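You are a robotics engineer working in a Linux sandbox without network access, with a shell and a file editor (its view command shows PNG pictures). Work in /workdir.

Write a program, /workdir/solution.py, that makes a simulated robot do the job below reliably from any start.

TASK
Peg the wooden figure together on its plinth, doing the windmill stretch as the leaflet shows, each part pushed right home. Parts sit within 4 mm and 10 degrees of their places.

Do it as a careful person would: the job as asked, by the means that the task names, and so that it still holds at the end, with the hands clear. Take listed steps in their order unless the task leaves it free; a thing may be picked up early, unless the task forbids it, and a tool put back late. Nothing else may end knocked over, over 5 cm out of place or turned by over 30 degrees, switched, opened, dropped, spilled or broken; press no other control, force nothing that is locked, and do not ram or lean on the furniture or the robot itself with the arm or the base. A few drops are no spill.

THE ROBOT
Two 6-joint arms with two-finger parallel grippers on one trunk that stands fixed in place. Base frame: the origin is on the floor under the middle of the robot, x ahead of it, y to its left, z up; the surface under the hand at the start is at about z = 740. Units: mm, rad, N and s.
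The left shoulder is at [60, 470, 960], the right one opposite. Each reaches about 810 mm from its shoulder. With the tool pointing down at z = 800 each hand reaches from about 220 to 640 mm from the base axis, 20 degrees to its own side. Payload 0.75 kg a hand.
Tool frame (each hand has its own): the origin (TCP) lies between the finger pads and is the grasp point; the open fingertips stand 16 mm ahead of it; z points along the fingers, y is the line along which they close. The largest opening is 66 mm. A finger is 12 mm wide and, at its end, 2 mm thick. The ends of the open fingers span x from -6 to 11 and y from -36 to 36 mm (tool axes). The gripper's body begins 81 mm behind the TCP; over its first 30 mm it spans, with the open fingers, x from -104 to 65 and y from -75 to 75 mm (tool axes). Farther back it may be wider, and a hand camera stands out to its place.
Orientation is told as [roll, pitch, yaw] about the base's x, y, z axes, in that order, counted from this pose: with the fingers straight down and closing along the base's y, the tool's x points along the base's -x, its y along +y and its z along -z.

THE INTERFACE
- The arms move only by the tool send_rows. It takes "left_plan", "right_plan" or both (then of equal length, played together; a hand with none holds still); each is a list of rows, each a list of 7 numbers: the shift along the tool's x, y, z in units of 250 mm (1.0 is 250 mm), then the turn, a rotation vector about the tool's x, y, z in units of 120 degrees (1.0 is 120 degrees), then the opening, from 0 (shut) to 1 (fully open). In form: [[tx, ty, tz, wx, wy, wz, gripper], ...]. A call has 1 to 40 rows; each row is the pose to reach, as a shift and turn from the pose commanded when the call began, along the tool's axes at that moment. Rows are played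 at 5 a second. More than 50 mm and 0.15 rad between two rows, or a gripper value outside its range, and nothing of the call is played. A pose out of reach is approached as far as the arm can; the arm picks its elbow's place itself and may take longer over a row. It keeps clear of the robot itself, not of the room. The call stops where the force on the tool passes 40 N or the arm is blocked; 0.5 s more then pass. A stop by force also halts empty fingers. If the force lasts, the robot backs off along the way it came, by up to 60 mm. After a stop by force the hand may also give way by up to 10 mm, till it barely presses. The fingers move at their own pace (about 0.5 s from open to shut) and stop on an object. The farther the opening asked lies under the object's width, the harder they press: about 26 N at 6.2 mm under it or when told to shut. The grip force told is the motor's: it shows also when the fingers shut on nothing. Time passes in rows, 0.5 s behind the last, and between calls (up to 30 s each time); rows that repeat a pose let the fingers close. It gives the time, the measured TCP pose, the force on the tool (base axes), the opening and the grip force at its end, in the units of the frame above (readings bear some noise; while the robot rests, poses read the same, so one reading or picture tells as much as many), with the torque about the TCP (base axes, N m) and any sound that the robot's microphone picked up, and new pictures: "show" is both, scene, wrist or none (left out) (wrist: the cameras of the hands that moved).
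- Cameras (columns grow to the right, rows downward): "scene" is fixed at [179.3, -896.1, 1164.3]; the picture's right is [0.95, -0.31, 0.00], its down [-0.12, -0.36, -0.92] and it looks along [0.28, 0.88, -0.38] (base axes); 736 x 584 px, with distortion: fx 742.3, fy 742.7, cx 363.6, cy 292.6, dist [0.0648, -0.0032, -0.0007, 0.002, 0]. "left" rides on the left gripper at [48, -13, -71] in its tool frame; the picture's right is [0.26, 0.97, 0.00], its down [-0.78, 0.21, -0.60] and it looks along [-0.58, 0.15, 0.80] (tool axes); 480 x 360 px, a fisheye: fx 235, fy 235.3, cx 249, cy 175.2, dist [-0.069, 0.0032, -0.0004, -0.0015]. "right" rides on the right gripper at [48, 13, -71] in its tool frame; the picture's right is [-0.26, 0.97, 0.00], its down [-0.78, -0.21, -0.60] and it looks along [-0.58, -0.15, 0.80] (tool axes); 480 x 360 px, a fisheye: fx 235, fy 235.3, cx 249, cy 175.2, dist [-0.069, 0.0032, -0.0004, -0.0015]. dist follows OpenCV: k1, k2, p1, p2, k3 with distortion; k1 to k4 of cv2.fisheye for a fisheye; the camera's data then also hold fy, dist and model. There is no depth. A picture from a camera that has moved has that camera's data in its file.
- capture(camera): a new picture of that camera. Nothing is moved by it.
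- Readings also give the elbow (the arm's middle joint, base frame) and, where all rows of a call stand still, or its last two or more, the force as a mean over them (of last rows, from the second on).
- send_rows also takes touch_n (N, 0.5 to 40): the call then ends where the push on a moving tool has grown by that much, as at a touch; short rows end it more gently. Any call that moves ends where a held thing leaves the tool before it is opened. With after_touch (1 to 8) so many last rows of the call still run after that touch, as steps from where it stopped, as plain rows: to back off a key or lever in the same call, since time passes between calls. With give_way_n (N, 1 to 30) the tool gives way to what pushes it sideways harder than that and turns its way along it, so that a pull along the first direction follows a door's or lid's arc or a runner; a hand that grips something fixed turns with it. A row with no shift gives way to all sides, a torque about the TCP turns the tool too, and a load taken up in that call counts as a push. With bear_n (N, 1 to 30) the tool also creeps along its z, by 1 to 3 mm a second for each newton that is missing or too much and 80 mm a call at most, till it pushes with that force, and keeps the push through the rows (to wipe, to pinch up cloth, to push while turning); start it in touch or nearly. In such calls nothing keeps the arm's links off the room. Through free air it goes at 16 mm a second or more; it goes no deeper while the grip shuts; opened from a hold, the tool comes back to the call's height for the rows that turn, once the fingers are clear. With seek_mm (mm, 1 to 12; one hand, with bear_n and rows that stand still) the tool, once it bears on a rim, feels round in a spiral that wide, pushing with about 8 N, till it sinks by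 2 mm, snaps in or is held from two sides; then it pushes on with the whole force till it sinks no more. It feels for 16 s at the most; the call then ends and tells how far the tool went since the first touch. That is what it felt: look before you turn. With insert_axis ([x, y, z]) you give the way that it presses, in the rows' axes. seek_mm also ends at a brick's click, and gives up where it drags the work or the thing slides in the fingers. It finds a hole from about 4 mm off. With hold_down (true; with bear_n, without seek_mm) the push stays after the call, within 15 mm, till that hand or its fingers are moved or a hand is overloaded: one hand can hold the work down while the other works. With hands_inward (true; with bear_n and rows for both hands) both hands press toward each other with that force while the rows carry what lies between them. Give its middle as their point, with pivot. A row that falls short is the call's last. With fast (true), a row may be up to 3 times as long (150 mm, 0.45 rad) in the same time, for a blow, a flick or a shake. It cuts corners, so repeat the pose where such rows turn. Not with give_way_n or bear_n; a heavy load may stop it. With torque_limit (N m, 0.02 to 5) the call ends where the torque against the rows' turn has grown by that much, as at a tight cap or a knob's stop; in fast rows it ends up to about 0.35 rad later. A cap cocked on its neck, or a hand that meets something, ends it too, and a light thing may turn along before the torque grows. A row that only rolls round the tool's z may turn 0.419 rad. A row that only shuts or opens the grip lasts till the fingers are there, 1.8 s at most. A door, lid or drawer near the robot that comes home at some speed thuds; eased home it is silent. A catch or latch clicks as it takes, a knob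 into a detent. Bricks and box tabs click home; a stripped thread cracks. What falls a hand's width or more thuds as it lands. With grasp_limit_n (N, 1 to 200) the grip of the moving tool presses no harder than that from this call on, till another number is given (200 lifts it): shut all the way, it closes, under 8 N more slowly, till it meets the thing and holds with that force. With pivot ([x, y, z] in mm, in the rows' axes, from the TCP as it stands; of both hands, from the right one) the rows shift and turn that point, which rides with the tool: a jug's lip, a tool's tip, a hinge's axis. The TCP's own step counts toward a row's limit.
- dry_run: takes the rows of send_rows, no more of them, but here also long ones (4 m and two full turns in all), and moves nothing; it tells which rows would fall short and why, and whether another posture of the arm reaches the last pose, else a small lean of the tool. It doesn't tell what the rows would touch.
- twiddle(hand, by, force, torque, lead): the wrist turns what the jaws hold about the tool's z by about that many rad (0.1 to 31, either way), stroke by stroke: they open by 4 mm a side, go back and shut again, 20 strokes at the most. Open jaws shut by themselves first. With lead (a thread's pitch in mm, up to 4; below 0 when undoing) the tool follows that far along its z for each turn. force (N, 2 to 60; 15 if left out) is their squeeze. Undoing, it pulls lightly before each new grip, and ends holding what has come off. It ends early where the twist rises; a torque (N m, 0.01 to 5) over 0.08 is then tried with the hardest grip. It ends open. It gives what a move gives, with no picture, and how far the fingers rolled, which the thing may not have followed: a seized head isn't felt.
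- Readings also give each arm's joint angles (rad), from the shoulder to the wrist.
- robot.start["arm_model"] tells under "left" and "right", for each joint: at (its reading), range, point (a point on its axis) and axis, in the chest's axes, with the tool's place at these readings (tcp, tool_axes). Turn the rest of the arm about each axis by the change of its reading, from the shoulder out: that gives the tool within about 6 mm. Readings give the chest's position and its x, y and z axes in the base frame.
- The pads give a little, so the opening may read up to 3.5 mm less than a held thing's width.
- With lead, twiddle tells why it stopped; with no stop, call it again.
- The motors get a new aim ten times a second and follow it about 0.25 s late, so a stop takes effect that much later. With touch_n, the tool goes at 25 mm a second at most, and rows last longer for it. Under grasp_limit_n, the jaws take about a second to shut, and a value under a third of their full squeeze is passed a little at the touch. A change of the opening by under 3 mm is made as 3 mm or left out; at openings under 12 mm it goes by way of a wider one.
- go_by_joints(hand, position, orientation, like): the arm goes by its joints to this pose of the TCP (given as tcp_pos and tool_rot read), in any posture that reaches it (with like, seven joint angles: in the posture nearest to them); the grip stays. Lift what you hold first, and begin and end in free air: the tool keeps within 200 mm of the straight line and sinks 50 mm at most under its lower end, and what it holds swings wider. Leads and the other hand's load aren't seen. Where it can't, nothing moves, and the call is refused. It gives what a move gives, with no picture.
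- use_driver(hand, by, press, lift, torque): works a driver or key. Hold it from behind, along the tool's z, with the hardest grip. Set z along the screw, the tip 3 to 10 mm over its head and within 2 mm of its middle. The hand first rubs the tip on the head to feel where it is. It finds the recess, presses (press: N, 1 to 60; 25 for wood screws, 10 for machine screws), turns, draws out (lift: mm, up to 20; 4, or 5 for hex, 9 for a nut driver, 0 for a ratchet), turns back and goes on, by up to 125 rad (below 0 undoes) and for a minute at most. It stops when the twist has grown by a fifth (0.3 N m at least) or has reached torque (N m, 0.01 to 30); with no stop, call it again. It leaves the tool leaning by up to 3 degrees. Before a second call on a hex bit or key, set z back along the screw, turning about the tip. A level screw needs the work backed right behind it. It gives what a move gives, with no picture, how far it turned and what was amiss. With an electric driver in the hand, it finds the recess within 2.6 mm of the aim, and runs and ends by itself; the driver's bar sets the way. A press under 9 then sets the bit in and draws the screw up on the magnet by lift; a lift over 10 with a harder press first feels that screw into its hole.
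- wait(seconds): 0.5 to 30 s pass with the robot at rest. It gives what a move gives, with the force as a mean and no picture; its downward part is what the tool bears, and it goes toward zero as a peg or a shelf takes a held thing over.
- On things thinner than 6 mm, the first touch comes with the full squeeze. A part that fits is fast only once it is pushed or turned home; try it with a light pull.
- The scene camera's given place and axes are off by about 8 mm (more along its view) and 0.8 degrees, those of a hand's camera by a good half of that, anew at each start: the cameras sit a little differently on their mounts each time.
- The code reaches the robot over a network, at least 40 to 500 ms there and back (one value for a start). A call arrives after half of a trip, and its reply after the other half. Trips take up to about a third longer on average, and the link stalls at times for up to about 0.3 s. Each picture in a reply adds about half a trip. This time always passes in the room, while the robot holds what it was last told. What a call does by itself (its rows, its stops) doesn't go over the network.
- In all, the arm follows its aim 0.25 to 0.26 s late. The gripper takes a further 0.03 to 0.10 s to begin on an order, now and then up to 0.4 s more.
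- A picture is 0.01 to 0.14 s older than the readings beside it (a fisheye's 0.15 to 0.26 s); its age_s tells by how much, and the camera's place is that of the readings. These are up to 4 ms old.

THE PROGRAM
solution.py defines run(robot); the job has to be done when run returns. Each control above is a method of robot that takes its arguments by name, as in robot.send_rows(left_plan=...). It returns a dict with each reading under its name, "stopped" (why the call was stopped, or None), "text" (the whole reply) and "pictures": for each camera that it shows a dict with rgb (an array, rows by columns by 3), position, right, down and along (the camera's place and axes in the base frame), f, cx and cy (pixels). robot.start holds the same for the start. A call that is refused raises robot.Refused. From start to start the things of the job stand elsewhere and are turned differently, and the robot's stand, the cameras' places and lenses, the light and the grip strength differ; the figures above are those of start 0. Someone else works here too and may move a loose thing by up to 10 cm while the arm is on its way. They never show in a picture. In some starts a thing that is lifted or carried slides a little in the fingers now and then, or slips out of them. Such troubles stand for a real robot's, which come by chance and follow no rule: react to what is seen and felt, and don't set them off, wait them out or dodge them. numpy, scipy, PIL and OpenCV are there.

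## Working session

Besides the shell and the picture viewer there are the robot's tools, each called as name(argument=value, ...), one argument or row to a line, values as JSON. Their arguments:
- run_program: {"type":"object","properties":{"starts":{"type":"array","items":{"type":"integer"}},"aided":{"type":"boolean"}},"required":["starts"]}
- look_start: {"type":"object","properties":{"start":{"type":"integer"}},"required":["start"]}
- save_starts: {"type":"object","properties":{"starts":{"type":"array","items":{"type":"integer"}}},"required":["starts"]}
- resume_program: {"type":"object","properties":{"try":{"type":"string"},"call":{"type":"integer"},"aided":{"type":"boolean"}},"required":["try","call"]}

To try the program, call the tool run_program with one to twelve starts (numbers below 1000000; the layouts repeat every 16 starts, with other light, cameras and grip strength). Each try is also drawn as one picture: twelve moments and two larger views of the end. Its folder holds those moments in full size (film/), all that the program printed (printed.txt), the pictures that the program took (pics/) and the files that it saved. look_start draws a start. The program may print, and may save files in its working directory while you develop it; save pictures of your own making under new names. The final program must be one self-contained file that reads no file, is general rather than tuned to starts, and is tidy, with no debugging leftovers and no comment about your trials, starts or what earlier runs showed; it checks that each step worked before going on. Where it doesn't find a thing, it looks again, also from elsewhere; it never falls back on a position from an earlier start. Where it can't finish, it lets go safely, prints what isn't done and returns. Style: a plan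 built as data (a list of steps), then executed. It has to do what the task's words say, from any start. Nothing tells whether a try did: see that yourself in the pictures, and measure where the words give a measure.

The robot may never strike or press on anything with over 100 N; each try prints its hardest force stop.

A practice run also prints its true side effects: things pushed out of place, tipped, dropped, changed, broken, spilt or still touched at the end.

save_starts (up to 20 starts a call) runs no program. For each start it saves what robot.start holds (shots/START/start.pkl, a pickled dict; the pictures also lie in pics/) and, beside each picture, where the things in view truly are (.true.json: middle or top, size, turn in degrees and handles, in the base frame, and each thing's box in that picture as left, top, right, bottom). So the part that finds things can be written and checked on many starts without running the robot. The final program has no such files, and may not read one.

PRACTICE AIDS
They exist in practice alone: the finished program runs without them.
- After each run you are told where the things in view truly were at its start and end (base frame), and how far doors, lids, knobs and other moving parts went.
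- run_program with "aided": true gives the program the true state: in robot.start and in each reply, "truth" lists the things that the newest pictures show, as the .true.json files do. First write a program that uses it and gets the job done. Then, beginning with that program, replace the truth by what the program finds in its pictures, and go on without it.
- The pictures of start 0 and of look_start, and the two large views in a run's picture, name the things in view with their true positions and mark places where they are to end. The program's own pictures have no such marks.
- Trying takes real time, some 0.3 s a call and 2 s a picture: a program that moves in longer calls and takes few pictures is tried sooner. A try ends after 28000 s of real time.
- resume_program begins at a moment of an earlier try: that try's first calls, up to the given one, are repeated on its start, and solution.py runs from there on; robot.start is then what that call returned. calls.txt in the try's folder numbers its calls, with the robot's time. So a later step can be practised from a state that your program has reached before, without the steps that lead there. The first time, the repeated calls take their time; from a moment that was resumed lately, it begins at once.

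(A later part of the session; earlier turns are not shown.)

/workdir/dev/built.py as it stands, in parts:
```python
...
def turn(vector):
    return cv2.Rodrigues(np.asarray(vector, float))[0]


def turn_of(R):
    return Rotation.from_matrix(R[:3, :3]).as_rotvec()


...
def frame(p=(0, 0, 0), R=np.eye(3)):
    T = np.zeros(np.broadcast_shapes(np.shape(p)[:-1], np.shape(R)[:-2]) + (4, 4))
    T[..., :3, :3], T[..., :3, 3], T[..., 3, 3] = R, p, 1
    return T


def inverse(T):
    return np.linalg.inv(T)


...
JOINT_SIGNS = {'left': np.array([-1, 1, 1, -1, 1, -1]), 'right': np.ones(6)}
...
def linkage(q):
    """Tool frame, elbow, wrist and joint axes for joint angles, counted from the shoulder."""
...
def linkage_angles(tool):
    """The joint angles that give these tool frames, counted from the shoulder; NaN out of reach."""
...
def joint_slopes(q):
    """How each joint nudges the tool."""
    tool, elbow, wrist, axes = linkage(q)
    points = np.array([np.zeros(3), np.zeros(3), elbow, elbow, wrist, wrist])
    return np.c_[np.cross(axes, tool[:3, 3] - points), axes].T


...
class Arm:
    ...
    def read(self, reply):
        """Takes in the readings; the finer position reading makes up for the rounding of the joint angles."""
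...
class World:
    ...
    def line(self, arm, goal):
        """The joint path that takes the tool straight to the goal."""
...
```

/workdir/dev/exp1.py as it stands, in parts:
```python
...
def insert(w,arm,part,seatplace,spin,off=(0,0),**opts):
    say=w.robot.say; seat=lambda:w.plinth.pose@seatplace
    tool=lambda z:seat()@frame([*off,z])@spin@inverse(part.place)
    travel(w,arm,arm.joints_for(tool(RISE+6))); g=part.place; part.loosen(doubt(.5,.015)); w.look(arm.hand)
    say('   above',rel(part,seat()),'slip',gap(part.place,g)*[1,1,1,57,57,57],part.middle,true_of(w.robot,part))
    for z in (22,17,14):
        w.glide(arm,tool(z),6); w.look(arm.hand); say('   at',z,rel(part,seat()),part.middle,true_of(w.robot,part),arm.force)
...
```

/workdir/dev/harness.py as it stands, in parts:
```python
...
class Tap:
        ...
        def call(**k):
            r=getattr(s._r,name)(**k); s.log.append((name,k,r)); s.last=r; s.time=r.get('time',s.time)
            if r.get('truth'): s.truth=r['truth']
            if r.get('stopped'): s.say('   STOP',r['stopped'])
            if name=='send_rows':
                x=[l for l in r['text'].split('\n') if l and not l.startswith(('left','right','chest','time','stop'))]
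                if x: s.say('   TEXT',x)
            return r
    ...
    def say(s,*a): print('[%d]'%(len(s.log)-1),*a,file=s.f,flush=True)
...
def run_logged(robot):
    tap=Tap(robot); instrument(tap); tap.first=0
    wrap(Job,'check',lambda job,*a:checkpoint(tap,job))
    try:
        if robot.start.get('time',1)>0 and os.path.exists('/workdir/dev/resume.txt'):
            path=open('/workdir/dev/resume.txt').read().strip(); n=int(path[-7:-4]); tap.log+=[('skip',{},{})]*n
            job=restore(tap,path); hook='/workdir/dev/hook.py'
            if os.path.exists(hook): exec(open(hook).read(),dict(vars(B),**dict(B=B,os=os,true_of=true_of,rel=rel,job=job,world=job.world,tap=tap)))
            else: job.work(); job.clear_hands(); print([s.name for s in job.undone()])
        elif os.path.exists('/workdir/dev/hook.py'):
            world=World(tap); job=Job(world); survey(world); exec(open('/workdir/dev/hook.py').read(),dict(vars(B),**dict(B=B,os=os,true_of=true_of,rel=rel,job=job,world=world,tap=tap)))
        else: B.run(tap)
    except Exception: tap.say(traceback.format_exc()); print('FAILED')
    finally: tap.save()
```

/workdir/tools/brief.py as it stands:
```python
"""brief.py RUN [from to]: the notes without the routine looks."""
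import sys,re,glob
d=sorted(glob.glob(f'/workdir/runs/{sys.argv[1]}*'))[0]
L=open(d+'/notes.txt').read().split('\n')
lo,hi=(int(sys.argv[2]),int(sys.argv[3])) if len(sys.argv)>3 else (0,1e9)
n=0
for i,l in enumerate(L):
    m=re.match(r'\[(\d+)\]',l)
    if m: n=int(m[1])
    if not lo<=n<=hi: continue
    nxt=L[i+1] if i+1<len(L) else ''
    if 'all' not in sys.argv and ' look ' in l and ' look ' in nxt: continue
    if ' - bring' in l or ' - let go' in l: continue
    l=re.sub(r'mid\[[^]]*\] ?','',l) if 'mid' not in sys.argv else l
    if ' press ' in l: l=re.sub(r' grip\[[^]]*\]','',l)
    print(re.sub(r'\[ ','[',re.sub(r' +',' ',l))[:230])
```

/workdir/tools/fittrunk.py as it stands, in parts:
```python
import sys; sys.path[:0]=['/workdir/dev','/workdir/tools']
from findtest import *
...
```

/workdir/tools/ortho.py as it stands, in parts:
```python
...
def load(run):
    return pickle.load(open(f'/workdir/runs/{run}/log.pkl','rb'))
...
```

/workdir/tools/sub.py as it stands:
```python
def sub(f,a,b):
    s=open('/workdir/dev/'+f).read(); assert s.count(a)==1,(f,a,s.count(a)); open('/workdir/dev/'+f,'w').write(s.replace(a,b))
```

```bash
cd /workdir; ls runs/028_start35; cat runs/028_start35/printed.txt | tail; python3 tools/brief.py 028_start35 | tail -50
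```

```text
calls.txt
film
film.png
notes.txt
ov
pics
printed.txt
solution.py
[137] look BAD thigh:9/43
[137] RECONSIDER board [14.3 0.7 1.4] 0.51 158
[137] find head 0.18 53 views [293.2 167.2 768.3] tilt 146 true [458 -281 780] yaw24 tilt0 foot749
[140] look BAD trunk:19/89 pegged:0/62 thigh:2/50
[140] RECONSIDER plinth [7.5 -3.2 -0.3] 0.56 61
[140] find head 0.21 54 views [269.4 73.8 770.6] tilt 153 true [458 -281 780] yaw24 tilt0 foot749
[143] look BAD board:23/161 plinth:22/88
[143] RECONSIDER board [-0. 0. -0.] 0.14 161
[143] look BAD board:39/160
[143] RECONSIDER plinth [0.1 -9.3 -0.7] 0.38 96
[143] find head 0.19 55 views [278.7 91.2 771.6] tilt 156 true [458 -281 780] yaw24 tilt0 foot749
[146] look BAD trunk:12/66 pegged:0/56
[146] find head 0.20 56 views [270.2 89.5 768.3] tilt 146 true [458 -281 780] yaw24 tilt0 foot749
[146] find shoe 0.32 56 views [736.7 342. 753.2] tilt 121 true [428 56 766] yaw76 tilt0 foot749
[149] look 
[149] RECONSIDER board [-13.9 3.9 -0.2] 0.30 230
[149] find shoe 0.79 57 views [436.7 50.2 767.5] tilt 0 true [428 56 766] yaw76 tilt0 foot749
[152] look BAD board:17/138 trunk:25/109 shin:5/40
[152] RECONSIDER board [12.5 4.2 -2.4] 0.12 138
[152] find shoe 0.81 58 views [436.3 50.6 767.6] tilt 0 true [428 56 766] yaw76 tilt0 foot749
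[154] look BAD thigh:5/48
[154] RECONSIDER board [15.6 -3. 2.1] 0.41 191
[154] find shoe 0.85 59 views [436.4 50.5 767.6] tilt 0 true [428 56 766] yaw76 tilt0 foot749
[154] find shoe 0.38 59 views [737.8 161.6 749. ] tilt 123 true [428 56 766] yaw76 tilt0 foot749
[157] look BAD board:48/271 plinth:7/70
[157] RECONSIDER board [-0. -0. -0.] 0.18 271
[157] look BAD board:48/271 plinth:7/70
[157] RECONSIDER plinth [-0. 0. -0.] 0.10 70
[157] find shoe 0.36 60 views [738.2 197.3 751.7] tilt 129 true [428 56 766] yaw76 tilt0 foot749
[159] look BAD trunk:16/87 thigh:7/37
[159] RECONSIDER plinth [-7.1 8.8 0. ] 0.74 310
[159] find shoe 0.34 61 views [796.9 198.2 753.7] tilt 123 true [428 56 766] yaw76 tilt0 foot749
[162] look 
[162] find shoe 0.29 62 views [795.6 327. 753.4] tilt 115 true [428 56 766] yaw76 tilt0 foot749
[165] look BAD board:4/110
[165] RECONSIDER board [-20. -11.8 -1. ] 0.04 110
[165] find shoe 0.37 63 views [739.4 192.4 752. ] tilt 130 true [428 56 766] yaw76 tilt0 foot749
[167] look BAD trunk:6/46 shoe:12/43
[167] RECONSIDER board [13.5 0.5 0.6] 0.35 158
[167] find shoe 0.32 64 views [796.1 193.6 751.9] tilt 123 true [428 56 766] yaw76 tilt0 foot749
[170] look BAD thigh:1/39
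[170] RECONSIDER board [8.4 4.7 1.5] 0.33 97
[170] find shoe 0.35 65 views [798. 199. 754.4] tilt 122 true [428 56 766] yaw76 tilt0 foot749
[173] look BAD board:15/110 plinth:1/72
[173] RECONSIDER board [-0. 0. -0.] 0.14 110
[173] look BAD board:15/110 plinth:1/72
[173] RECONSIDER plinth [-0. 0. -0.] 0.01 72
[173] find shoe 0.32 66 views [732. 201.2 757.5] tilt 125 true [428 56 766] yaw76 tilt0 foot749
[176] look 
```

```bash
cd /workdir; python3 tools/brief.py 028_start40 327 392 all | head -70
```

```text
[327] look 
[327] == take trunk right tilt 45 at (33, 0, 50) t=548 -> seat
[330] look 169/200 trunk tilt0.1 true [548 0 807] yaw0 tilt0 foot749 
[332] look 152/191 trunk tilt0.1 true [549 0 807] yaw0 tilt0 foot749 
[334] look 162/186 trunk tilt0.2 true [549 0 807] yaw0 tilt0 foot749 
[336] look 82/143 trunk tilt0.2 true [549 1 807] yaw0 tilt0 foot749 
[338] look 72/141 trunk tilt0.2 true [549 1 807] yaw0 tilt0 foot749 
[340] look 87/128 trunk tilt0.2 true [549 1 807] yaw0 tilt0 foot749 
[342] look 95/135 trunk tilt0.2 true [549 1 807] yaw0 tilt0 foot749 
[345] look 89/133 trunk grip[-2.9 0.5 -1.9 -0.2 -0.2 0.6] true [549 1 808] yaw0 tilt0 foot749 
[345] holds 63.7 grip [33.4, 32.8]
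[352] look 85/126 trunk grip[-2.7 0.1 -0.7 0.4 -1.4 0.7] true [545 -3 815] yaw0 tilt1 foot755 BAD plinth:25/87
[352] look 86/125 trunk grip[-2.7 0.1 -0.7 0.4 -1.4 0.7] true [545 -3 815] yaw0 tilt1 foot755 
[352] RECONSIDER plinth [-3. -1.7 -0.4] 0.55 89
[353] STOP stopped in row 4 (right hand): the arm was blocked; the commanded pose is now the measured one
[353] TROUBLE the right arm was stopped on its way
[355] STOP stopped in row 5 (right hand): the arm was blocked; the commanded pose is now the measured one
[355] TROUBLE the right arm was stopped on its way
[357] STOP stopped in row 6 (right hand): the arm was blocked; the commanded pose is now the measured one
[357] TROUBLE the right arm was stopped on its way
[359] STOP stopped in row 7 (right hand): the arm was blocked; the commanded pose is now the measured one
[359] TROUBLE the right arm was stopped on its way
[361] STOP stopped in row 6 (right hand): the arm was blocked; the commanded pose is now the measured one
[361] TROUBLE the right arm was stopped on its way
[363] STOP stopped in row 5 (right hand): the arm was blocked; the commanded pose is now the measured one
[363] TROUBLE the right arm was stopped on its way
[365] STOP stopped in row 5 (right hand): the arm was blocked; the commanded pose is now the measured one
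[365] TROUBLE the right arm was stopped on its way
[367] STOP stopped in row 5 (right hand): the arm was blocked; the commanded pose is now the measured one
[367] TROUBLE the right arm was stopped on its way
[369] STOP stopped in row 5 (right hand): the arm was blocked; the commanded pose is now the measured one
[369] TROUBLE the right arm was stopped on its way
[373] look 56/140 48/73 trunk rel[-17.8 1.5 26.7 -0.8 -0.6 -0.5] grip[-5.2 1.4 1.3 0.1 -3. 1.6] true [371 21 822] yaw61 tilt24 foot734 
[375] look 55/140 trunk rel[-2.3 -0.3 14.3 -0.3 0.2 -0.3] grip[-5.2 1.3 1.4 0.2 -2.9 1.7] true [376 28 803] yaw61 tilt24 foot715 BAD board:4/38
[375] REFIT 0.64
[375] look 94/125 trunk rel[0.1 -1.1 11.8 -4.4 0.4 0.8] grip[-5.2 0.6 4.9 -0.3 -7. 0.8] true [376 28 803] yaw61 tilt24 foot715 BAD board:3/38
[378] look 81/127 52/67 trunk rel[-3. 0.2 5.3 -0. -0.1 0. ] grip[-5.2 0.6 5. -0.3 -7. 0.7] true [375 25 795] yaw60 tilt28 foot703 
[379] press [3. 4.8 3.7] open 63.5 trunk rel[-1.6 0.1 0.2 0.4 0. 0. ]
[380] press [1.6 3.5 6.2] open 63.5 trunk rel[1.2 -0.1 0.9 -0.3 0. -0. ]
[381] press [3.1 5.2 8.6] open 63.5 trunk rel[1.1 -0.1 0.9 -0.3 0. -0. ]
[384] plinth [-2.4 -1.6 0.3 0. -0. -0.3] true [457 -177 763] yaw0 tilt0 foot749
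[385] look 174/204 trunk rel[-0.5 -0.6 1.5 0.5 0.2 0.2] true [376 26 789] yaw60 tilt29 foot696 
[388] look 119/143 63/85 trunk rel[-0.3 -0.5 1.6 0.6 0.2 0.2] true [376 26 789] yaw60 tilt29 foot696 
[390] look 
[390] == take trunk right tilt 35 at (33, 0, 50) t=658 -> seat
[392] look 158/192 trunk tilt29.4 true [376 26 789] yaw60 tilt29 foot696 
```

```bash
cd /workdir; cat > tools/calls.py <<'E'
"""calls.py RUN from to: readings per call."""
import sys,glob,pickle,numpy as np
np.set_printoptions(precision=1,suppress=True,linewidth=220)
d=sorted(glob.glob(f'/workdir/runs/{sys.argv[1]}*'))[0]
L=pickle.load(open(d+'/log.pkl','rb'))
names=sys.argv[4:]
for i in range(int(sys.argv[2]),int(sys.argv[3])+1):
    n,k,r=L[i]
    if n=='send_rows':
        h='left' if 'left_plan' in k else 'right'; p=np.array(k[h+'_plan'])
        print(i,h[0],len(p),'rows',p[-1,:3]*250,p[-1,3:6]*120,'g%.0f'%(p[-1,6]*66),'tcp',np.array(r[h+'_tcp_pos']),'F',np.array(r.get(h+'_mean force',r[h+'_wrist_force'])),'w',r[h+'_gripper_width'],(r['stopped'] or '')[:50])
    elif n=='capture':
        print(i,k['camera'],[(t['name'][-6:],[int(x) for x in t['centre']],int(t['yaw']+90),int(t['tilt'])) for t in r.get('truth',[]) if any(x in t['name'] for x in names)])
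E
python3 tools/calls.py 028_start40 342 372 trunk board plinth; python3 tools/calls.py 028_start38 486 500 trunk board plinth
```

```text
342 right [(' trunk', [549, 1, 807], 0, 0), (' board', [485, -175, 778], 0, 0), ('plinth', [460, -175, 763], 0, 0)]
343 r 2 rows [ 0.  0. -0.] [-0.  0. -0.] g0 tcp [533.9   2.4 809.2] F [ 2.8  3.5 -0.2] w 63.7 
344 r 2 rows [ 0.  0. -0.] [-0.  0. -0.] g0 tcp [533.8   2.4 809.2] F [2.7 1.9 0.2] w 63.7 
345 right [(' trunk', [549, 1, 808], 0, 0), (' board', [485, -175, 778], 0, 0), ('plinth', [460, -175, 763], 0, 0)]
346 r 5 rows [-4.6 -0.4 -5.6] [-0.1  0.4 -0.3] g0 tcp [532.6   1.5 809.4] F [11.2 12.2 -3.7] w 63.7 
347 r 3 rows [-6.4  0.5 -4.8] [-0.4 -0.4  0.4] g0 tcp [531.7   1.1 809.6] F [11.8 12.7 -5.7] w 63.5 
348 r 3 rows [-6.4  0.5 -4.8] [-0.4 -0.4  0.4] g0 tcp [531.5   1.1 809.6] F [11.9 14.2 -7.7] w 63.5 
349 r 3 rows [-6.4  0.5 -4.8] [-0.4 -0.4  0.4] g0 tcp [531.3   1.  809.6] F [12.3 14.  -9.5] w 63.5 
350 r 3 rows [-6.4  0.5 -4.8] [-0.4 -0.4  0.4] g0 tcp [531.2   1.  809.6] F [12.  13.5 -7.7] w 63.5 
351 r 9 rows [ 8.3 -4.9  6.2] [ 1.5  1.6 -1.4] g0 tcp [530.4  -1.5 816.3] F [ 1.1  2.7 -6. ] w 63.5 
352 right [(' trunk', [545, -3, 815], 0, 1), (' board', [483, -177, 778], 0, 0), ('plinth', [457, -177, 763], 0, 0)]
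353 r 25 rows [ -29.8 -190.3 -168.3] [-0.4  1.  -1.3] g0 tcp [513.2  -6.9 813.9] F [-9.9 -9.3 -0.4] w 63.5 stopped in row 4 (right hand): the arm was blocked
354 r 2 rows [0. 0. 0.] [ 0. -0. -0.] g0 tcp [513.3  -6.8 813.9] F [-10.9 -10.6   0.4] w 63.5 
355 r 34 rows [ 104.    15.6 -106. ] [-35.8  20.5 -53.3] g0 tcp [497.6 -13.6 814.2] F [-0.1 -1.1 -2.5] w 63.5 stopped in row 5 (right hand): the arm was blocked
356 r 2 rows [0. 0. 0.] [-0.  0. -0.] g0 tcp [497.8 -13.6 814. ] F [-1.3 -1.3 -2.2] w 63.5 
357 r 35 rows [ 95.2  21.  -92.9] [-37.8  15.5 -52. ] g0 tcp [476.5 -16.6 825.6] F [ 0.5  1.7 -2.5] w 63.5 stopped in row 6 (right hand): the arm was blocked
358 r 2 rows [0. 0. 0.] [-0.  0.  0.] g0 tcp [476.8 -16.8 825.1] F [-0.6 -0.6 -2.9] w 63.5 
359 r 33 rows [ 86.2  27.  -67.1] [-39.8   9.5 -49.5] g0 tcp [430.4  -4.5 859.6] F [ 1.3  2.6 -2.4] w 63.5 stopped in row 7 (right hand): the arm was blocked
360 r 2 rows [0. 0. 0.] [ 0. -0. -0.] g0 tcp [430.4  -4.8 858.4] F [ 0.9  2.1 -2.6] w 63.5 
361 r 28 rows [ 70.5  30.8 -11. ] [-42.4   4.1 -47.2] g0 tcp [413.7 -11.1 843.9] F [-0.3  1.1 -3.3] w 63.5 stopped in row 6 (right hand): the arm was blocked
362 r 2 rows [-0.  0. -0.] [ 0. -0. -0.] g0 tcp [414.  -11.1 844. ] F [ 0.8  1.2 -2.9] w 63.5 
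363 r 26 rows [39.7 42.2 -2.4] [-31.7  -8.8 -35.1] g0 tcp [400.8 -12.9 835.1] F [ 0.4 -1.2 -1.7] w 63.5 stopped in row 5 (right hand): the arm was blocked
364 r 2 rows [-0.  0. -0.] [ 0.  0. -0.] g0 tcp [400.8 -12.9 835. ] F [-0.9 -2.2 -3. ] w 63.5 
365 r 26 rows [19.2 39.2  0.5] [-23.2 -15.1 -26.8] g0 tcp [388.5 -12.7 834. ] F [-2.5 -4.7 -3.4] w 63.5 stopped in row 5 (right hand): the arm was blocked
366 r 2 rows [0. 0. 0.] [-0. -0.  0.] g0 tcp [388.5 -12.5 834. ] F [-2.7 -4.4 -3.1] w 63.5 
367 r 26 rows [ 4.3 32.5  6.2] [-16.  -18.8 -19.3] g0 tcp [380.6 -12.6 830.3] F [-0.8 -1.8 -3.5] w 63.5 stopped in row 5 (right hand): the arm was blocked
368 r 2 rows [-0. -0. -0.] [0. 0. 0.] g0 tcp [380.7 -12.6 830.1] F [-1.3 -2.3 -3.1] w 63.5 
369 r 26 rows [-3.6 25.5  5.3] [-11.4 -20.5 -14.9] g0 tcp [375.6 -10.  833.4] F [ 1.  -0.6 -2.4] w 63.5 stopped in row 5 (right hand): the arm was blocked
370 r 2 rows [ 0.  0. -0.] [-0. -0. -0.] g0 tcp [375.7 -10.6 830.7] F [ 1.3  2.1 -2.2] w 63.5 
371 r 26 rows [-7.  19.7  8. ] [ -7.3 -20.7 -10.9] g0 tcp [365.3   2.6 825.5] F [ 0.6  0.  -2.2] w 63.5 
372 right [(' trunk', [372, 21, 822], 61, 24), ('plinth', [457, -177, 763], 0, 0), (' board', [483, -177, 778], 0, 0)]
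486 l 2 rows [-0.  0.  0.] [ 0. -0.  0.] g0 tcp [580.8  91.  811.3] F [-4.7  4.1  2.2] w 65.1 
487 left [(' trunk', [599, 100, 808], 0, 0), (' board', [535, -75, 778], 0, 0), ('plinth', [510, -75, 763], 0, 0)]
488 l 5 rows [-17.3   0.8 -17. ] [ 0.2 -0.5 -0.9] g0 tcp [579.2  92.5 812. ] F [10.8 -9.2 -4.9] w 65.1 
489 l 3 rows [-6.3 -1.2 -4.4] [ 0.3 -0.5 -0.3] g0 tcp [578.9  92.6 812.1] F [10.1 -8.4 -7.8] w 65.1 
490 l 3 rows [-6.3 -1.2 -4.4] [ 0.3 -0.5 -0.3] g0 tcp [578.5  92.8 812.2] F [ 9.1 -6.9 -9.1] w 65.1 
491 l 3 rows [-6.3 -1.2 -4.4] [ 0.3 -0.5 -0.3] g0 tcp [578.4  92.9 812.5] F [  9.2  -8.3 -10.4] w 65.1 
492 l 3 rows [-6.3 -1.2 -4.4] [ 0.3 -0.5 -0.3] g0 tcp [578.2  93.  812.7] F [ 11.4 -10.5 -10.8] w 65.1 
493 l 9 rows [8.5 0.9 2.9] [-1.1  1.8  1.4] g0 tcp [575.3  94.4 814.7] F [  5.9  -3.5 -10.3] w 65.1 
494 left [(' trunk', [593, 103, 810], 1, 0), (' board', [532, -73, 778], 1, 0), ('plinth', [507, -73, 763], 1, 0)]
495 l 23 rows [ 108.   -52.3 -102.2] [-11.8  29.2 -16.5] g0 tcp [576.   98.2 834.1] F [ 1.5 -2.3 -3.2] w 65.1 stopped in row 5 (left hand): the arm was blocked;
496 l 2 rows [ 0.  0. -0.] [-0.  0. -0.] g0 tcp [575.9  98.1 833.3] F [ 1.2 -1.6 -2.7] w 65.1 
497 l 27 rows [117.5  74.4 -86.4] [22.7 25.4 35.9] g0 tcp [556.4 100.9 834.1] F [ 0.3 -1.7 -3. ] w 65.1 stopped in row 5 (left hand): the arm was blocked;
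498 l 2 rows [-0.  0.  0.] [0. 0. 0.] g0 tcp [556.6 101.1 833.7] F [ 1.1 -1.4 -2.5] w 65.1 
499 l 27 rows [112.5  68.6 -61.3] [25.4 19.5 34.1] g0 tcp [434.3 172.2 833.2] F [ 0.6 -0.2 -2.3] w 65.1 
500 left [(' trunk', [445, 167, 824], -41, 27), ('plinth', [507, -73, 763], 1, 0), (' board', [532, -73, 778], 1, 0)]
```

```bash
cd /workdir; cat > /tmp/r.py <<'E'
import sys,glob,pickle,numpy as np
sys.path.insert(0,'/workdir/dev')
from built import *
np.set_printoptions(precision=0,suppress=True,linewidth=220)
def show(run,ids):
    L=pickle.load(open(glob.glob(f'/workdir/runs/{run}*')[0]+'/log.pkl','rb'))
    for i in ids:
        n,k,r=L[i]; h='left' if 'left_plan' in k else 'right'; p=np.array(k[h+'_plan'])
        prev=[x[2] for x in L[:i] if h+'_joint angles' in x[2]][-1]
        q0=np.delete(prev[h+'_joint angles'],2)*JOINT_SIGNS[h]; q1=np.delete(r[h+'_joint angles'],2)*JOINT_SIGNS[h]
        T=linkage(q0)[0]
        print(i,'dt %.1f'%(r['time']-prev['time']),(r['stopped'] or '')[:20],'moved',np.array(r[h+'_tcp_pos'])-prev[h+'_tcp_pos'],'dq',(q1-q0)*1000)
        rows=p[:7]
        print('   ',*[T[:3,:3]@x[:3]*250 for x in rows])
        print('   ',*[(linkage_angles(T@frame(x[:3]*250,turn(x[3:6]*np.radians(120))))-q0)[:3]*1000 for x in rows])
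show('028_start40',[353,355,359,361,363,367,369,371])
show('028_start38',[495,497,499])
E
python3 /tmp/r.py; python3 - <<'E'
import pickle
L=pickle.load(open('/workdir/runs/028_start40/log.pkl','rb')); print(L[363][2]['text'])
E
```

```text
353 dt 2.5 stopped in row 4 (ri moved [-17.  -5.  -2.] dq [ 25.  -7.  12.  15.  79. -49.]
    [-6.  4. 25.] [-11.   5.  50.] [-18.   3.  69.] [-24.   2.  93.] [-31.   1. 117.] [-38.  -1. 140.] [-38.  -1. 140.]
    [ 13. -43.   0.] [ 21. -85.   0.] [  30. -127.   17.] [  38. -170.   17.] [  46. -212.   17.] [  55. -255.   17.] [  55. -255.   17.]
355 dt 2.5 stopped in row 5 (ri moved [-16.  -7.   0.] dq [ 19.  -3.  -9.  28.  94. -58.]
    [-3.  6. 39.] [-8.  7. 64.] [-14.   8.  88.] [-20.   7. 113.] [-27.   6. 137.] [-35.   4. 160.] [-35.   4. 160.]
    [ 11. -56. -17.] [ 19. -94. -26.] [  28. -132.  -35.] [  37. -170.  -44.] [  46. -208.  -53.] [  54. -246.  -62.] [  54. -246.  -62.]
359 dt 2.9 stopped in row 7 (ri moved [-46.  12.  34.] dq [ 80.  -9. -98.  19. 211. -79.]
    [-9. 10. 36.] [-19.  14.  59.] [-29.  18.  82.] [-41.  21. 105.] [-53.  23. 127.] [-66.  24. 148.] [-66.  24. 148.]
    [ 21. -42. -37.] [ 41. -66. -67.] [ 60. -90. -96.] [  79. -114. -126.] [  99. -138. -155.] [ 118. -161. -185.] [ 118. -161. -185.]
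361 dt 2.7 stopped in row 6 (ri moved [-17.  -6. -14.] dq [ -38.   -2.  -24.  210.   54. -335.]
    [-2.  2. 27.] [-5.  3. 43.] [-9.  3. 59.] [-14.   3.  75.] [-19.   4.  92.] [-24.   4. 109.] [-30.   4. 127.]
    [-12. -53. -14.] [-22. -88. -20.] [ -32. -123.  -26.] [ -42. -158.  -31.] [ -52. -193.  -37.] [ -62. -228.  -43.] [ -72. -263.  -49.]
363 dt 2.6 stopped in row 5 (ri moved [-13.  -2.  -9.] dq [ -23.   -3.   -3.  137.   28. -204.]
    [-1.  5. 33.] [-5.  7. 55.] [-8.  9. 76.] [-13.  11.  99.] [-18.  11. 121.] [-23.  12. 144.] [-29.  11. 167.]
    [-10. -60. -13.] [ -18. -101.  -18.] [ -27. -143.  -23.] [ -35. -185.  -27.] [ -43. -226.  -32.] [ -51. -268.  -37.] [ -59. -310.  -42.]
367 dt 2.6 stopped in row 5 (ri moved [-8. -0. -4.] dq [-10.  -6.  14.  67.   5. -97.]
    [ 1.  7. 35.] [ 1. 10. 59.] [-1. 12. 82.] [ -3.  14. 106.] [ -5.  15. 129.] [ -8.  15. 153.] [-11.  14. 177.]
    [ -6. -59. -12.] [-11. -99. -17.] [ -15. -140.  -21.] [ -19. -181.  -25.] [ -23. -222.  -29.] [ -28. -263.  -33.] [ -32. -303.  -37.]
369 dt 2.6 stopped in row 5 (ri moved [-5.  3.  3.] dq [-10.  -8.   2.  56.   3. -86.]
    [ 2.  7. 36.] [ 2. 10. 60.] [ 2. 13. 84.] [  1.  14. 108.] [ -1.  15. 132.] [ -3.  15. 156.] [ -6.  14. 180.]
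    [ -5. -58. -13.] [ -8. -99. -19.] [ -12. -139.  -24.] [ -15. -180.  -29.] [ -18. -220.  -35.] [ -21. -260.  -40.] [ -25. -301.  -45.]
371 dt 6.9  moved [-10.  13.  -5.] dq [ -18. -312.  619.  126. -676. -213.]
    [ 3.  7. 36.] [ 3. 10. 60.] [ 3. 12. 84.] [  3.  14. 108.] [  2.  14. 132.] [ -0.  14. 156.] [ -2.  13. 180.]
    [ -4. -57. -15.] [ -6. -97. -21.] [  -9. -136.  -28.] [ -11. -175.  -34.] [ -13. -214.  -41.] [ -15. -254.  -47.] [ -17. -293.  -54.]
495 dt 1.8 stopped in row 5 (le moved [ 1.  4. 19.] dq [ -6.  -2. -87. -98. 137. 155.]
    [ 4. -1. 25.] [ 7. -1. 49.] [ 9. -2. 73.] [10. -1. 97.] [ 11.   2. 121.] [  9.   3. 145.] [  6.   4. 168.]
    [ -0. -28. -31.] [ -0. -55. -63.] [ -0. -83. -94.] [  -0. -110. -125.] [   5. -138. -157.] [   5. -165. -188.] [   5. -193. -219.]
497 dt 2.3 stopped in row 5 (le moved [-20.   3.   1.] dq [-22.  -5. -17. -70. 119. 100.]
    [-1. -5. 39.] [-6. -6. 65.] [-11.  -6.  90.] [-17.  -5. 114.] [-24.  -4. 138.] [-33.  -3. 162.] [-33.  -3. 162.]
    [-10. -60. -16.] [ -18. -101.  -24.] [ -26. -143.  -33.] [ -34. -184.  -41.] [ -42. -226.  -49.] [ -49. -267.  -57.] [ -49. -267.  -57.]
499 dt 6.9  moved [-122.   71.   -0.] dq [ 134. -415.  640. -711. -225. 1169.]
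    [-1. -6. 39.] [-5. -7. 64.] [-9. -8. 90.] [-15.  -8. 115.] [-22.  -7. 139.] [-30.  -6. 163.] [-30.  -6. 163.]
    [-10. -54. -27.] [-18. -90. -46.] [ -26. -126.  -64.] [ -34. -162.  -83.] [ -42. -198. -102.] [ -50. -234. -121.] [ -50. -234. -121.]
time: 611.5
left_tcp_pos: [272.4, 387.6, 1131.9]
left_tool_rot: [-0.038, 0.005, 0.012]
left_wrist_force: [-0.3, 0.1, -0.1]
left_torque: [0.01, -0.02, 0.0]
left_gripper_width: 39.8
left_grip_force: 0.0
left_joint angles: [0.335, -0.41, 0.0, 1.737, 0.04, 1.806, 0.356]
left_elbow: [-1.0, 491.0, 1259.1]
right_tcp_pos: [400.8, -12.9, 835.1]
right_tool_rot: [-0.403, -0.036, 0.648]
right_wrist_force: [0.4, -1.2, -1.7]
right_torque: [-0.07, 0.09, -0.01]
right_gripper_width: 63.5
right_grip_force: 31.8
right_joint angles: [1.061, 1.077, 0.0, 0.597, -0.38, 1.604, 0.435]
right_elbow: [203.0, -214.9, 1049.9]
right joints allow a turn about the tool's z of: [2.618, -3.491]
chest position: [0.0, -0.1, 960.0]
chest axes: [[1.0, 0.0, 0.0], [0.0, 1.0, 0.0], [0.0, 0.0, 1.0]]
stops so far: 6
stopped in row 5 (right hand): the arm was blocked; the commanded pose is now the measured one
```

```bash
cd /workdir; cat > tools/lifts.py <<'E'
import sys,glob,pickle,re,numpy as np
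sys.path.insert(0,'/workdir/dev')
from built import *
np.set_printoptions(precision=2,suppress=True,linewidth=220)
def moment(q,m):
    T,e,w,_=linkage(q); u=np.array([np.cos(q[0]),np.sin(q[0]),0])
    return 9.81e-3*u@(0.79*e*.74+.74*(e+(w-e)*.63)+.95*(w+T[:3,2]*90)+m*T[:3,3])
out=[]
for d in sorted(glob.glob(f'/workdir/runs/{sys.argv[1]}*')):
    try: L=pickle.load(open(d+'/log.pkl','rb'))
    except Exception: continue
    N=open(d+'/notes.txt').read().split('\n'); kind=None
    for l in N:
        m=re.match(r'\[(\d+)\] == take (.*?) (left|right) tilt (\S+)',l)
        if m: kind,h,tilt=m[2],m[3],m[4]
        m=re.match(r'\[(\d+)\] +holds',l)
        if m:
            i=int(m[1]); j=i+1
            while j<len(L) and L[j][0]=='send_rows': j+=1
            if j>=len(L): continue
            q=lambda r:np.delete(r[h+'_joint angles'],2)*JOINT_SIGNS[h]
            a,b=L[i-1][2],L[j-1][2]
            F=[np.array(x[2].get(h+'_mean force',x[2][h+'_wrist_force'])) for x in L[i+1:j]]
            out.append((moment(q(a),.27 if kind=='trunk' else .05),d[-2:],i,kind[:5],h[0],tilt,'steps',j-i-2,'rise %.0f'%(b[h+'_tcp_pos'][2]-a[h+'_tcp_pos'][2]),'Fz',np.round([f[2] for f in F]),'Fr %.0f'%max(np.hypot(*f[:2]) for f in F),'q',q(a)[1:3]))
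for o in sorted(out,key=lambda o:-o[0])[:int(sys.argv[2])]: print('%.1f'%o[0],*o[1:])
E
python3 tools/lifts.py 028 48
```

```text
12.8 39 622 trunk r 55 steps 3 rise 15 Fz [-5. -5. -5. -6.] Fr 7 q [1.12 0.65]
12.6 40 345 trunk r 45 steps 5 rise 7 Fz [-4. -6. -8. -9. -8. -6.] Fr 19 q [1.12 0.76]
12.2 33 513 trunk l 55 steps 5 rise 2 Fz [ -6.  -8. -10.  -9. -10. -10.] Fr 18 q [1.02 1.04]
12.1 34 401 trunk r 35 steps 3 rise 19 Fz [-7. -7. -6. -5.] Fr 8 q [0.99 0.93]
11.9 36 519 trunk l 35 steps 3 rise 18 Fz [-4. -6. -5. -5.] Fr 7 q [0.92 1.06]
11.9 33 589 trunk r 55 steps 3 rise 15 Fz [-5. -6. -5. -6.] Fr 5 q [0.93 1.04]
11.8 38 487 trunk l 45 steps 5 rise 3 Fz [ -5.  -8.  -9. -10. -11. -10.] Fr 15 q [0.9  1.19]
11.7 36 590 trunk r 35 steps 2 rise 21 Fz [-5. -5. -6.] Fr 5 q [0.93 0.96]
11.7 40 403 trunk r 35 steps 3 rise 21 Fz [-1. -4. -5. -6.] Fr 5 q [0.94 0.95]
11.6 33 634 shin l 60 steps 3 rise -2 Fz [-0.  1.  3.  0.] Fr 5 q [1.12 0.76]
11.6 39 585 trunk l 25 steps 3 rise 22 Fz [-6. -6. -5. -6.] Fr 4 q [0.84 1.14]
11.5 33 559 trunk l 45 steps 3 rise 18 Fz [-5. -5. -5. -6.] Fr 5 q [0.85 1.13]
11.5 36 563 trunk r 45 steps 3 rise 19 Fz [-5. -6. -6. -6.] Fr 2 q [0.85 1.14]
11.5 32 529 trunk l 25 steps 3 rise 17 Fz [-7. -5. -5. -6.] Fr 5 q [0.85 1.12]
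11.4 33 181 shin r 45 steps 1 rise 29 Fz [-3. -2.] Fr 5 q [1.11 0.81]
11.4 38 231 shin r 60 steps 2 rise 22 Fz [-4. -3. -3.] Fr 4 q [1.13 0.92]
11.4 33 243 thigh r 45 steps 3 rise 20 Fz [-2. -3. -3. -2.] Fr 8 q [1.07 0.86]
11.3 40 217 thigh r 45 steps 3 rise 19 Fz [-1. -3. -3. -2.] Fr 7 q [1.08 0.86]
11.2 32 564 trunk r 35 steps 2 rise 22 Fz [-1. -5. -6.] Fr 2 q [0.83 1.16]
11.1 38 368 hip b r 30 steps 2 rise 24 Fz [-2. -3. -3.] Fr 6 q [1.  0.9]
10.9 38 100 shoe r 45 steps 2 rise 24 Fz [-3. -3. -3.] Fr 5 q [1.04 1.06]
10.9 40 267 hip b r 10 steps 3 rise 20 Fz [-3. -3. -3. -3.] Fr 5 q [1.13 0.65]
10.9 33 73 shoe r 30 steps 3 rise 22 Fz [-1. -2. -2. -2.] Fr 3 q [0.97 0.97]
10.8 36 413 hip b r 45 steps 3 rise 26 Fz [-2. -3. -3. -3.] Fr 5 q [1.05 0.92]
10.8 39 699 trunk r 35 steps 2 rise 22 Fz [-5. -6. -7.] Fr 1 q [0.78 1.25]
10.8 34 292 thigh r 45 steps 3 rise 25 Fz [-2. -3. -2. -3.] Fr 4 q [0.96 1.1 ]
10.8 39 366 hip b r 45 steps 3 rise 21 Fz [-2. -3. -3. -4.] Fr 6 q [1.   1.02]
10.7 32 34 head r 30 steps 1 rise 29 Fz [-3. -2.] Fr 4 q [0.96 1.07]
10.7 39 335 thigh r 90 steps 2 rise 28 Fz [-3. -2. -3.] Fr 6 q [0.96 1.12]
10.7 34 501 head r 45 steps 2 rise 29 Fz [-3. -2. -2.] Fr 6 q [1.11 0.85]
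10.5 33 667 trunk r 25 steps 4 rise -2 Fz [5. 3. 5. 8. 3.] Fr 6 q [0.56 1.09]
10.5 34 92 shoe r 0 steps 2 rise 28 Fz [-2. -2. -2.] Fr 7 q [0.99 0.94]
10.5 32 197 shin r 30 steps 2 rise 29 Fz [-2. -2. -2.] Fr 1 q [0.88 1.16]
10.4 33 473 pegge l 60 steps 2 rise 28 Fz [-3. -2. -2.] Fr 3 q [0.85 1.23]
10.4 40 140 shin r 45 steps 3 rise 25 Fz [-2. -2. -2. -2.] Fr 4 q [0.9  1.24]
10.4 36 375 thigh r 45 steps 2 rise 27 Fz [-3. -2. -2.] Fr 5 q [0.89 1.24]
10.4 40 565 shin r 75 steps 4 rise -0 Fz [ 1.  9. 10. 12.  3.] Fr 3 q [1.04 0.97]
10.4 38 329 thigh r 30 steps 2 rise 28 Fz [-3. -2. -2.] Fr 4 q [0.85 1.19]
10.4 39 133 shoe r 45 steps 2 rise 26 Fz [-3. -2. -2.] Fr 4 q [0.94 1.26]
10.3 36 248 shin r 30 steps 2 rise 28 Fz [-2. -2. -2.] Fr 2 q [0.85 1.2 ]
10.3 40 303 pegge l 60 steps 2 rise 26 Fz [-3. -2. -3.] Fr 3 q [0.84 1.26]
10.3 39 229 shin r 30 steps 2 rise 29 Fz [-2. -2. -2.] Fr 3 q [0.85 1.21]
10.3 36 481 pegge l 45 steps 2 rise 24 Fz [-3. -2. -2.] Fr 3 q [0.86 1.24]
10.1 34 365 pegge l 45 steps 2 rise 28 Fz [-3. -2. -2.] Fr 4 q [0.85 1.26]
10.1 38 453 pegge l 60 steps 3 rise 22 Fz [-3. -3. -3. -3.] Fr 6 q [0.87 1.39]
10.1 33 280 hip b r 30 steps 3 rise 22 Fz [-2. -3. -3. -2.] Fr 6 q [0.89 1.23]
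10.0 32 126 shoe r 15 steps 1 rise 29 Fz [-2. -2.] Fr 5 q [0.86 1.24]
10.0 38 298 thigh l 15 steps 2 rise 27 Fz [-3. -3. -4.] Fr 1 q [0.82 1.2 ]
```

```bash
cd /workdir; python3 tools/calls.py 028_start39 620 640 trunk | cut -c1-200; cat > /tmp/e.py <<'E'
import sys; sys.path.insert(0,'/workdir/tools')
from sub import sub
sub('harness.py',"""        if robot.start.get('time',1)>0 and""","""        if os.path.exists('/workdir/dev/raw.py'): exec(open('/workdir/dev/raw.py').read(),dict(vars(B),tap=tap))
        elif robot.start.get('time',1)>0 and""")
E
python3 /tmp/e.py
cat > dev/raw.py <<'E'
h='right'
def Q(r): return np.delete(r[h+'_joint angles'],2)*JOINT_SIGNS[h]
r=tap.start; aim=Q(r)
def go(dq,n,label):
    global aim,r
    steps=inverse(linkage(aim)[0])@linkage(np.linspace(aim,aim+dq,n+1)[1:])[0]
    rows=[[*(s[:3,3]/250),*(turn_of(s)/np.radians(120)),0] for s in steps]
    q0=Q(r); t0=r['time']; r=tap.send_rows(right_plan=rows); aim=aim+dq
    tap.say(label,'dq',(Q(r)-q0)[1:3]*1000,'q',Q(r)[1:3]*1000,'F',r[h+'_wrist_force'],'dt %.1f'%(r['time']-t0),(r['stopped'] or '')[:40])
    if r['stopped']: aim=Q(r)
S=np.array([0,1.,0,0,0,0])
for i in range(4): go(-.01*S,1,'step')
go(0*S,5,'wait')
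go(.06*S,6,'down')
for rate in (.01,.02,.03,.04):
    n=int(round(.16/rate)); go(-.16*S,n,'up %.2f'%rate); go(0*S,3,'  wait'); go(.16*S*(1 if abs(aim[1]-Q(tap.start)[1])>.1 else 0),8,'  down')
E
```

```text
620 r 2 rows [ 0. -0. -0.] [ 0.  0. -0.] g0 tcp [452.7  69.  792.8] F [-1.9 -2.9  1.8] w 64.5 
621 r 2 rows [0. 0. 0.] [-0.  0. -0.] g0 tcp [452.7  69.1 792.7] F [-1.2 -2.4  4. ] w 64.5 
622 right [(' trunk', [457, 91, 789], 60, 29)]
623 r 5 rows [-17.4  -0.9 -27.5] [ 0.3 -2.   0.4] g0 tcp [452.8  68.8 795.7] F [ 1.2  1.5 -4.7] w 64.5 
624 r 3 rows [-4.8 -0.3 -6.7] [ 0.1 -0.7 -0. ] g0 tcp [452.7  67.7 795.7] F [ 4.6  5.3 -4.9] w 64.5 
625 r 3 rows [-4.8 -0.3 -6.7] [ 0.1 -0.7 -0. ] g0 tcp [453.3  69.2 802.1] F [ 3.6  4.4 -5.4] w 64.5 
626 r 7 rows [-0.1  0.8 -8.7] [-0.3  1.3 -0.4] g0 tcp [449.5  65.4 808. ] F [ 0.1  0.6 -5.7] w 64.5 
627 right [(' trunk', [454, 87, 804], 60, 31)]
628 r 33 rows [  66.7  -69.  -201.3] [ 42.8 -26.1  48.1] g0 tcp [441.8  50.5 800.2] F [ 2.1  3.2 -2.2] w 64.5 stopped in row 5 (right hand): the arm was blocked
629 r 2 rows [0. 0. 0.] [-0.  0. -0.] g0 tcp [441.6  50.7 800. ] F [-1.5 -2.2 -3. ] w 64.5 
630 r 40 rows [ 112.2 -272.5 -168.8] [ 16.1 -21.7  51.6] g0 tcp [438.3  60.5 809.2] F [-1.  -1.5 -3.1] w 64.5 stopped in row 6 (right hand): the arm was blocked
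631 r 2 rows [0. 0. 0.] [-0.  0.  0.] g0 tcp [438.7  59.7 808.8] F [-0.8 -1.1 -2.9] w 64.5 
632 r 40 rows [  52.5 -284.7 -289.4] [ 12.6 -30.5  69.9] g0 tcp [421.2  39.5 796.1] F [-2.7 -4.8 -1.9] w 64.5 stopped in row 5 (right hand): the arm was blocked
633 r 2 rows [ 0. -0.  0.] [ 0. -0.  0.] g0 tcp [421.   39.3 796.4] F [-3.1 -4.  -3.7] w 64.5 
634 r 37 rows [ 155.3 -281.   -53.9] [17.9 -9.6 48.2] g0 tcp [ 537.2 -261.4  823.7] F [ 0.8  0.2 -1.9] w 63.5 
635 right [(' trunk', [554, -255, 821], -1, 15)]
636 scene [(' trunk', [554, -255, 820], -1, 15)]
637 r 16 rows [-1.8  6.5  9.4] [-1.6 13.9 -1.2] g0 tcp [ 537.8 -256.7  810. ] F [-4.4 -2.  -2.8] w 63.5 
638 right [(' trunk', [555, -252, 801], 0, 29)]
639 r 2 rows [-2.  -2.3  5.2] [ 0.5 -0.4  0.6] g0 tcp [ 540.5 -257.9  805. ] F [-4.7 -2.  -2.7] w 63.5 
640 right [(' trunk', [558, -253, 796], 0, 29)]
```

resume_program(
  try="028_start39",
  call=627,
)

```text
start 39: the program ran to its end; ended at 968 s after 18 calls; force stops 0; side effects: fig trunk is still touched; picture: runs/029_start39/film.png
truly, at the start (base frame, mm): toy shoe middle [378.0, 214.0, 766.0], turned 37.0 degrees; toy shoe middle [561.0, -332.0, 766.0], turned -174.0 degrees; figure shin middle [379.0, 143.0, 787.0], turned 56.0 degrees; figure shin middle [408.0, -206.0, 787.0], turned -30.0 degrees; figure thigh middle [357.0, 80.0, 789.0], turned -5.0 degrees; figure thigh middle [702.0, -349.0, 776.0], turned -104.0 degrees; hip block middle [613.0, -127.0, 771.0], turned -99.0 degrees; pegged arm middle [600.0, 190.0, 821.0], turned -90.0 degrees; figure trunk middle [548.0, 100.0, 807.0], turned -90.0 degrees; wristband arm middle [610.0, -330.0, 813.0], turned -90.0 degrees; figure head middle [355.0, -344.0, 780.0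], turned 30.0 degrees; massage knob middle [341.0, -750.0, 753.0], turned 90.0 degrees; massage knob middle [341.0, -690.0, 753.0], turned 90.0 degrees; massage knob middle [341.0, -630.0, 753.0], turned 90.0 degrees; machine housing middle [461.0, -660.0, 765.0], turned -90.0 degrees; massage knob middle [341.0, -570.0, 753.0], turned 90.0 degrees
truly, at the end (base frame, mm): toy shoe middle [501.0, -107.0, 784.0], turned -91.0 degrees; toy shoe middle [501.0, -41.0, 784.0], turned -92.0 degrees; figure shin middle [515.0, -107.0, 829.0], turned 43.0 degrees; figure shin middle [515.0, -41.0, 829.0], turned 52.0 degrees; figure thigh middle [515.0, -41.0, 897.0], turned -69.0 degrees; figure thigh middle [516.0, -107.0, 897.0], turned -40.0 degrees; hip block middle [515.0, -74.0, 949.0], turned -90.0 degrees; pegged arm middle [415.0, -75.0, 839.0], turned -49.0 degrees; figure trunk middle [453.0, 85.0, 815.0], turned -30.0 degrees; wristband arm middle [337.0, 90.0, 813.0], turned -17.0 degrees; figure head middle [355.0, -344.0, 780.0], turned 30.0 degrees; weighted plinth middle [460.0, -75.0, 763.0], turned -90.0 degrees; figure kit board middle [485.0, -75.0, 778.0], turned -90.0 degrees; figure leaflet middle [812.0, -173.0, 873.0], turned -89.0 degrees
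```

```bash
cd /workdir; cat runs/029_start39/notes.txt
```

```text
[1] step dq [-5. -7.] q [1093.  630.] F [0.4, -0.7, -5.2] dt 0.9 
[2] step dq [-13.   0.] q [1080.  630.] F [0.9, 2.3, -5.6] dt 0.9 
[3] step dq [-10.  -2.] q [1070.  628.] F [4.8, 5.8, -4.4] dt 0.9 
[4] step dq [-4.  2.] q [1066.  630.] F [5.1, 7.0, -5.9] dt 1.1 
[5] wait dq [-1.  0.] q [1065.  630.] F [4.6, 6.0, -5.2] dt 1.7 
[6] down dq [1. 7.] q [1066.  637.] F [-5.1, -5.8, -3.8] dt 1.8 
[7]    STOP stopped in row 14 (right hand): the arm was blocked; the commanded pose is now the measured one
[7] up 0.01 dq [-3.  4.] q [1063.  641.] F [2.3, 2.5, -3.2] dt 3.4 stopped in row 14 (right hand): the arm 
[8]   wait dq [0. 0.] q [1063.  641.] F [1.4, 1.9, -2.0] dt 1.3 
[9]   down dq [2. 1.] q [1065.  642.] F [0.7, 1.9, -2.8] dt 2.2 
[10]    STOP stopped in row 8 (right hand): the arm was blocked; the commanded pose is now the measured one
[10] up 0.02 dq [-6.  6.] q [1059.  648.] F [0.5, 1.4, -3.0] dt 2.3 stopped in row 8 (right hand): the arm w
[11]   wait dq [0. 0.] q [1059.  648.] F [0.2, 2.3, -2.1] dt 1.3 
[12]   down dq [2. 1.] q [1061.  649.] F [1.3, 0.4, -3.6] dt 2.2 
[13]    STOP stopped in row 5 (right hand): the arm was blocked; the commanded pose is now the measured one
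[13] up 0.03 dq [-3. 14.] q [1058.  663.] F [-2.4, -3.8, -2.9] dt 1.8 stopped in row 5 (right hand): the arm w
[14]   wait dq [0. 0.] q [1058.  663.] F [-2.9, -3.3, -2.5] dt 1.3 
[15]   down dq [ 1. -2.] q [1059.  661.] F [-3.0, -2.3, -2.0] dt 2.3 
[16]    STOP stopped in row 4 (right hand): the arm was blocked; the commanded pose is now the measured one
[16] up 0.04 dq [-3. 20.] q [1056.  681.] F [2.0, 3.5, -2.5] dt 1.6 stopped in row 4 (right hand): the arm w
[17]   wait dq [0. 0.] q [1056.  681.] F [2.0, 2.1, -3.3] dt 1.3 
[18]   down dq [0. 1.] q [1056.  682.] F [0.4, 1.3, -2.1] dt 2.3 
```

```bash
cd /workdir; rm dev/raw.py; cat > /tmp/t.py <<'E'
import sys,glob,pickle,re,numpy as np
sys.path.insert(0,'/workdir/dev')
from built import *
np.set_printoptions(precision=2,suppress=True,linewidth=220)
def moment(q,m=0):
    T,e,w,_=linkage(q); u=np.array([np.cos(q[0]),np.sin(q[0]),0])
    return 9.81e-3*u@(0.79*e*.74+.74*(e+(w-e)*.63)+.95*(w+T[:3,2]*90)+m*T[:3,3])
P=[]
for d in sorted(glob.glob('/workdir/runs/02[89]*')):
    try: L=pickle.load(open(d+'/log.pkl','rb'))
    except Exception: continue
    for i,(n,k,r) in enumerate(L):
        if n!='send_rows': continue
        h='left' if 'left_plan' in k else 'right'
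        q=np.delete(r[h+'_joint angles'],2)*JOINT_SIGNS[h]
        F=np.array(r.get(h+'_mean force',r[h+'_wrist_force'])); t=np.array(r[h+'_torque'])*1000
        tau=joint_slopes(q).T@np.r_[F,t]/1000
        P.append((moment(q),tau[1],bool(r['stopped']),int(d[-2:]),i,tau[2]))
P=np.array(P)
im=np.full((600,1000,3),255,np.uint8)
for x in range(0,13): cv2.line(im,(x*80,0),(x*80,600),(220,220,220)); cv2.putText(im,str(x),(x*80,595),0,.4,(0,0,0))
for y in range(-7,8): cv2.line(im,(0,300-y*40),(1000,300-y*40),(220,220,220)); cv2.putText(im,str(y),(0,300-y*40),0,.4,(0,0,0))
for m,t,s,run,i,_ in P: cv2.circle(im,(int(m*80),int(300-t*40)),2,(0,0,255) if s else (200,0,0),-1)
cv2.imwrite('/tmp/p.png',im)
for p in P[np.argsort(P[:,1]-P[:,0])[:25]]: print(p, p[0]-p[1])
E
python3 /tmp/t.py
```

```text
[  9.64  -8.43   0.    38.   129.    -4.54] 18.070074863652046
[10.64 -7.28  0.   38.   43.   -3.34] 17.915251693052358
[  9.92  -7.86   0.    33.   429.    -5.42] 17.772558466388016
[  9.99  -7.78   0.    39.   484.    -5.26] 17.770315621366397
[10.62 -6.6   0.   38.   44.   -4.25] 17.221693673948327
[ 10.    -7.19   0.    33.   410.    -5.15] 17.192096245115174
[  9.65  -7.29   0.    38.   127.    -3.81] 16.93932543686961
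[  9.8   -7.1    0.    33.   328.    -5.06] 16.898139231641665
[  9.55  -7.33   0.    39.   411.    -4.96] 16.887378016748503
[  9.64  -7.23   0.    38.   128.    -3.52] 16.87842857641918
[  9.79  -7.07   0.    33.   329.    -5.07] 16.860763217996283
[  9.63  -7.11   0.    39.   421.    -5.02] 16.73851049041269
[  9.58  -7.15   0.    39.   409.    -5.18] 16.732491843956012
[  9.75  -6.97   0.    33.   331.    -4.59] 16.724220070766073
[  9.62  -7.05   0.    39.   422.    -4.93] 16.673863865790757
[  9.9   -6.72   0.    36.   198.    -5.62] 16.618296235085506
[ 10.88  -5.65   0.    40.   337.    -2.71] 16.532772790464485
[ 9.45 -7.01  0.   40.   76.   -2.21] 16.456075078905517
[  9.79  -6.64   0.    33.   330.    -4.43] 16.424471616216746
[ 10.16  -6.2    0.    38.   184.    -3.29] 16.36615039608639
[  9.99  -6.27   0.    40.   569.    -2.38] 16.259069354145588
[10.1  -6.15  0.   39.   80.   -3.31] 16.243019249007034
[  9.57  -6.63   0.    39.   410.    -4.29] 16.200270238224583
[  9.59  -6.58   0.    39.   408.    -4.83] 16.165438883266873
[ 10.02  -6.13   0.    33.   412.    -4.49] 16.146561398629544
```

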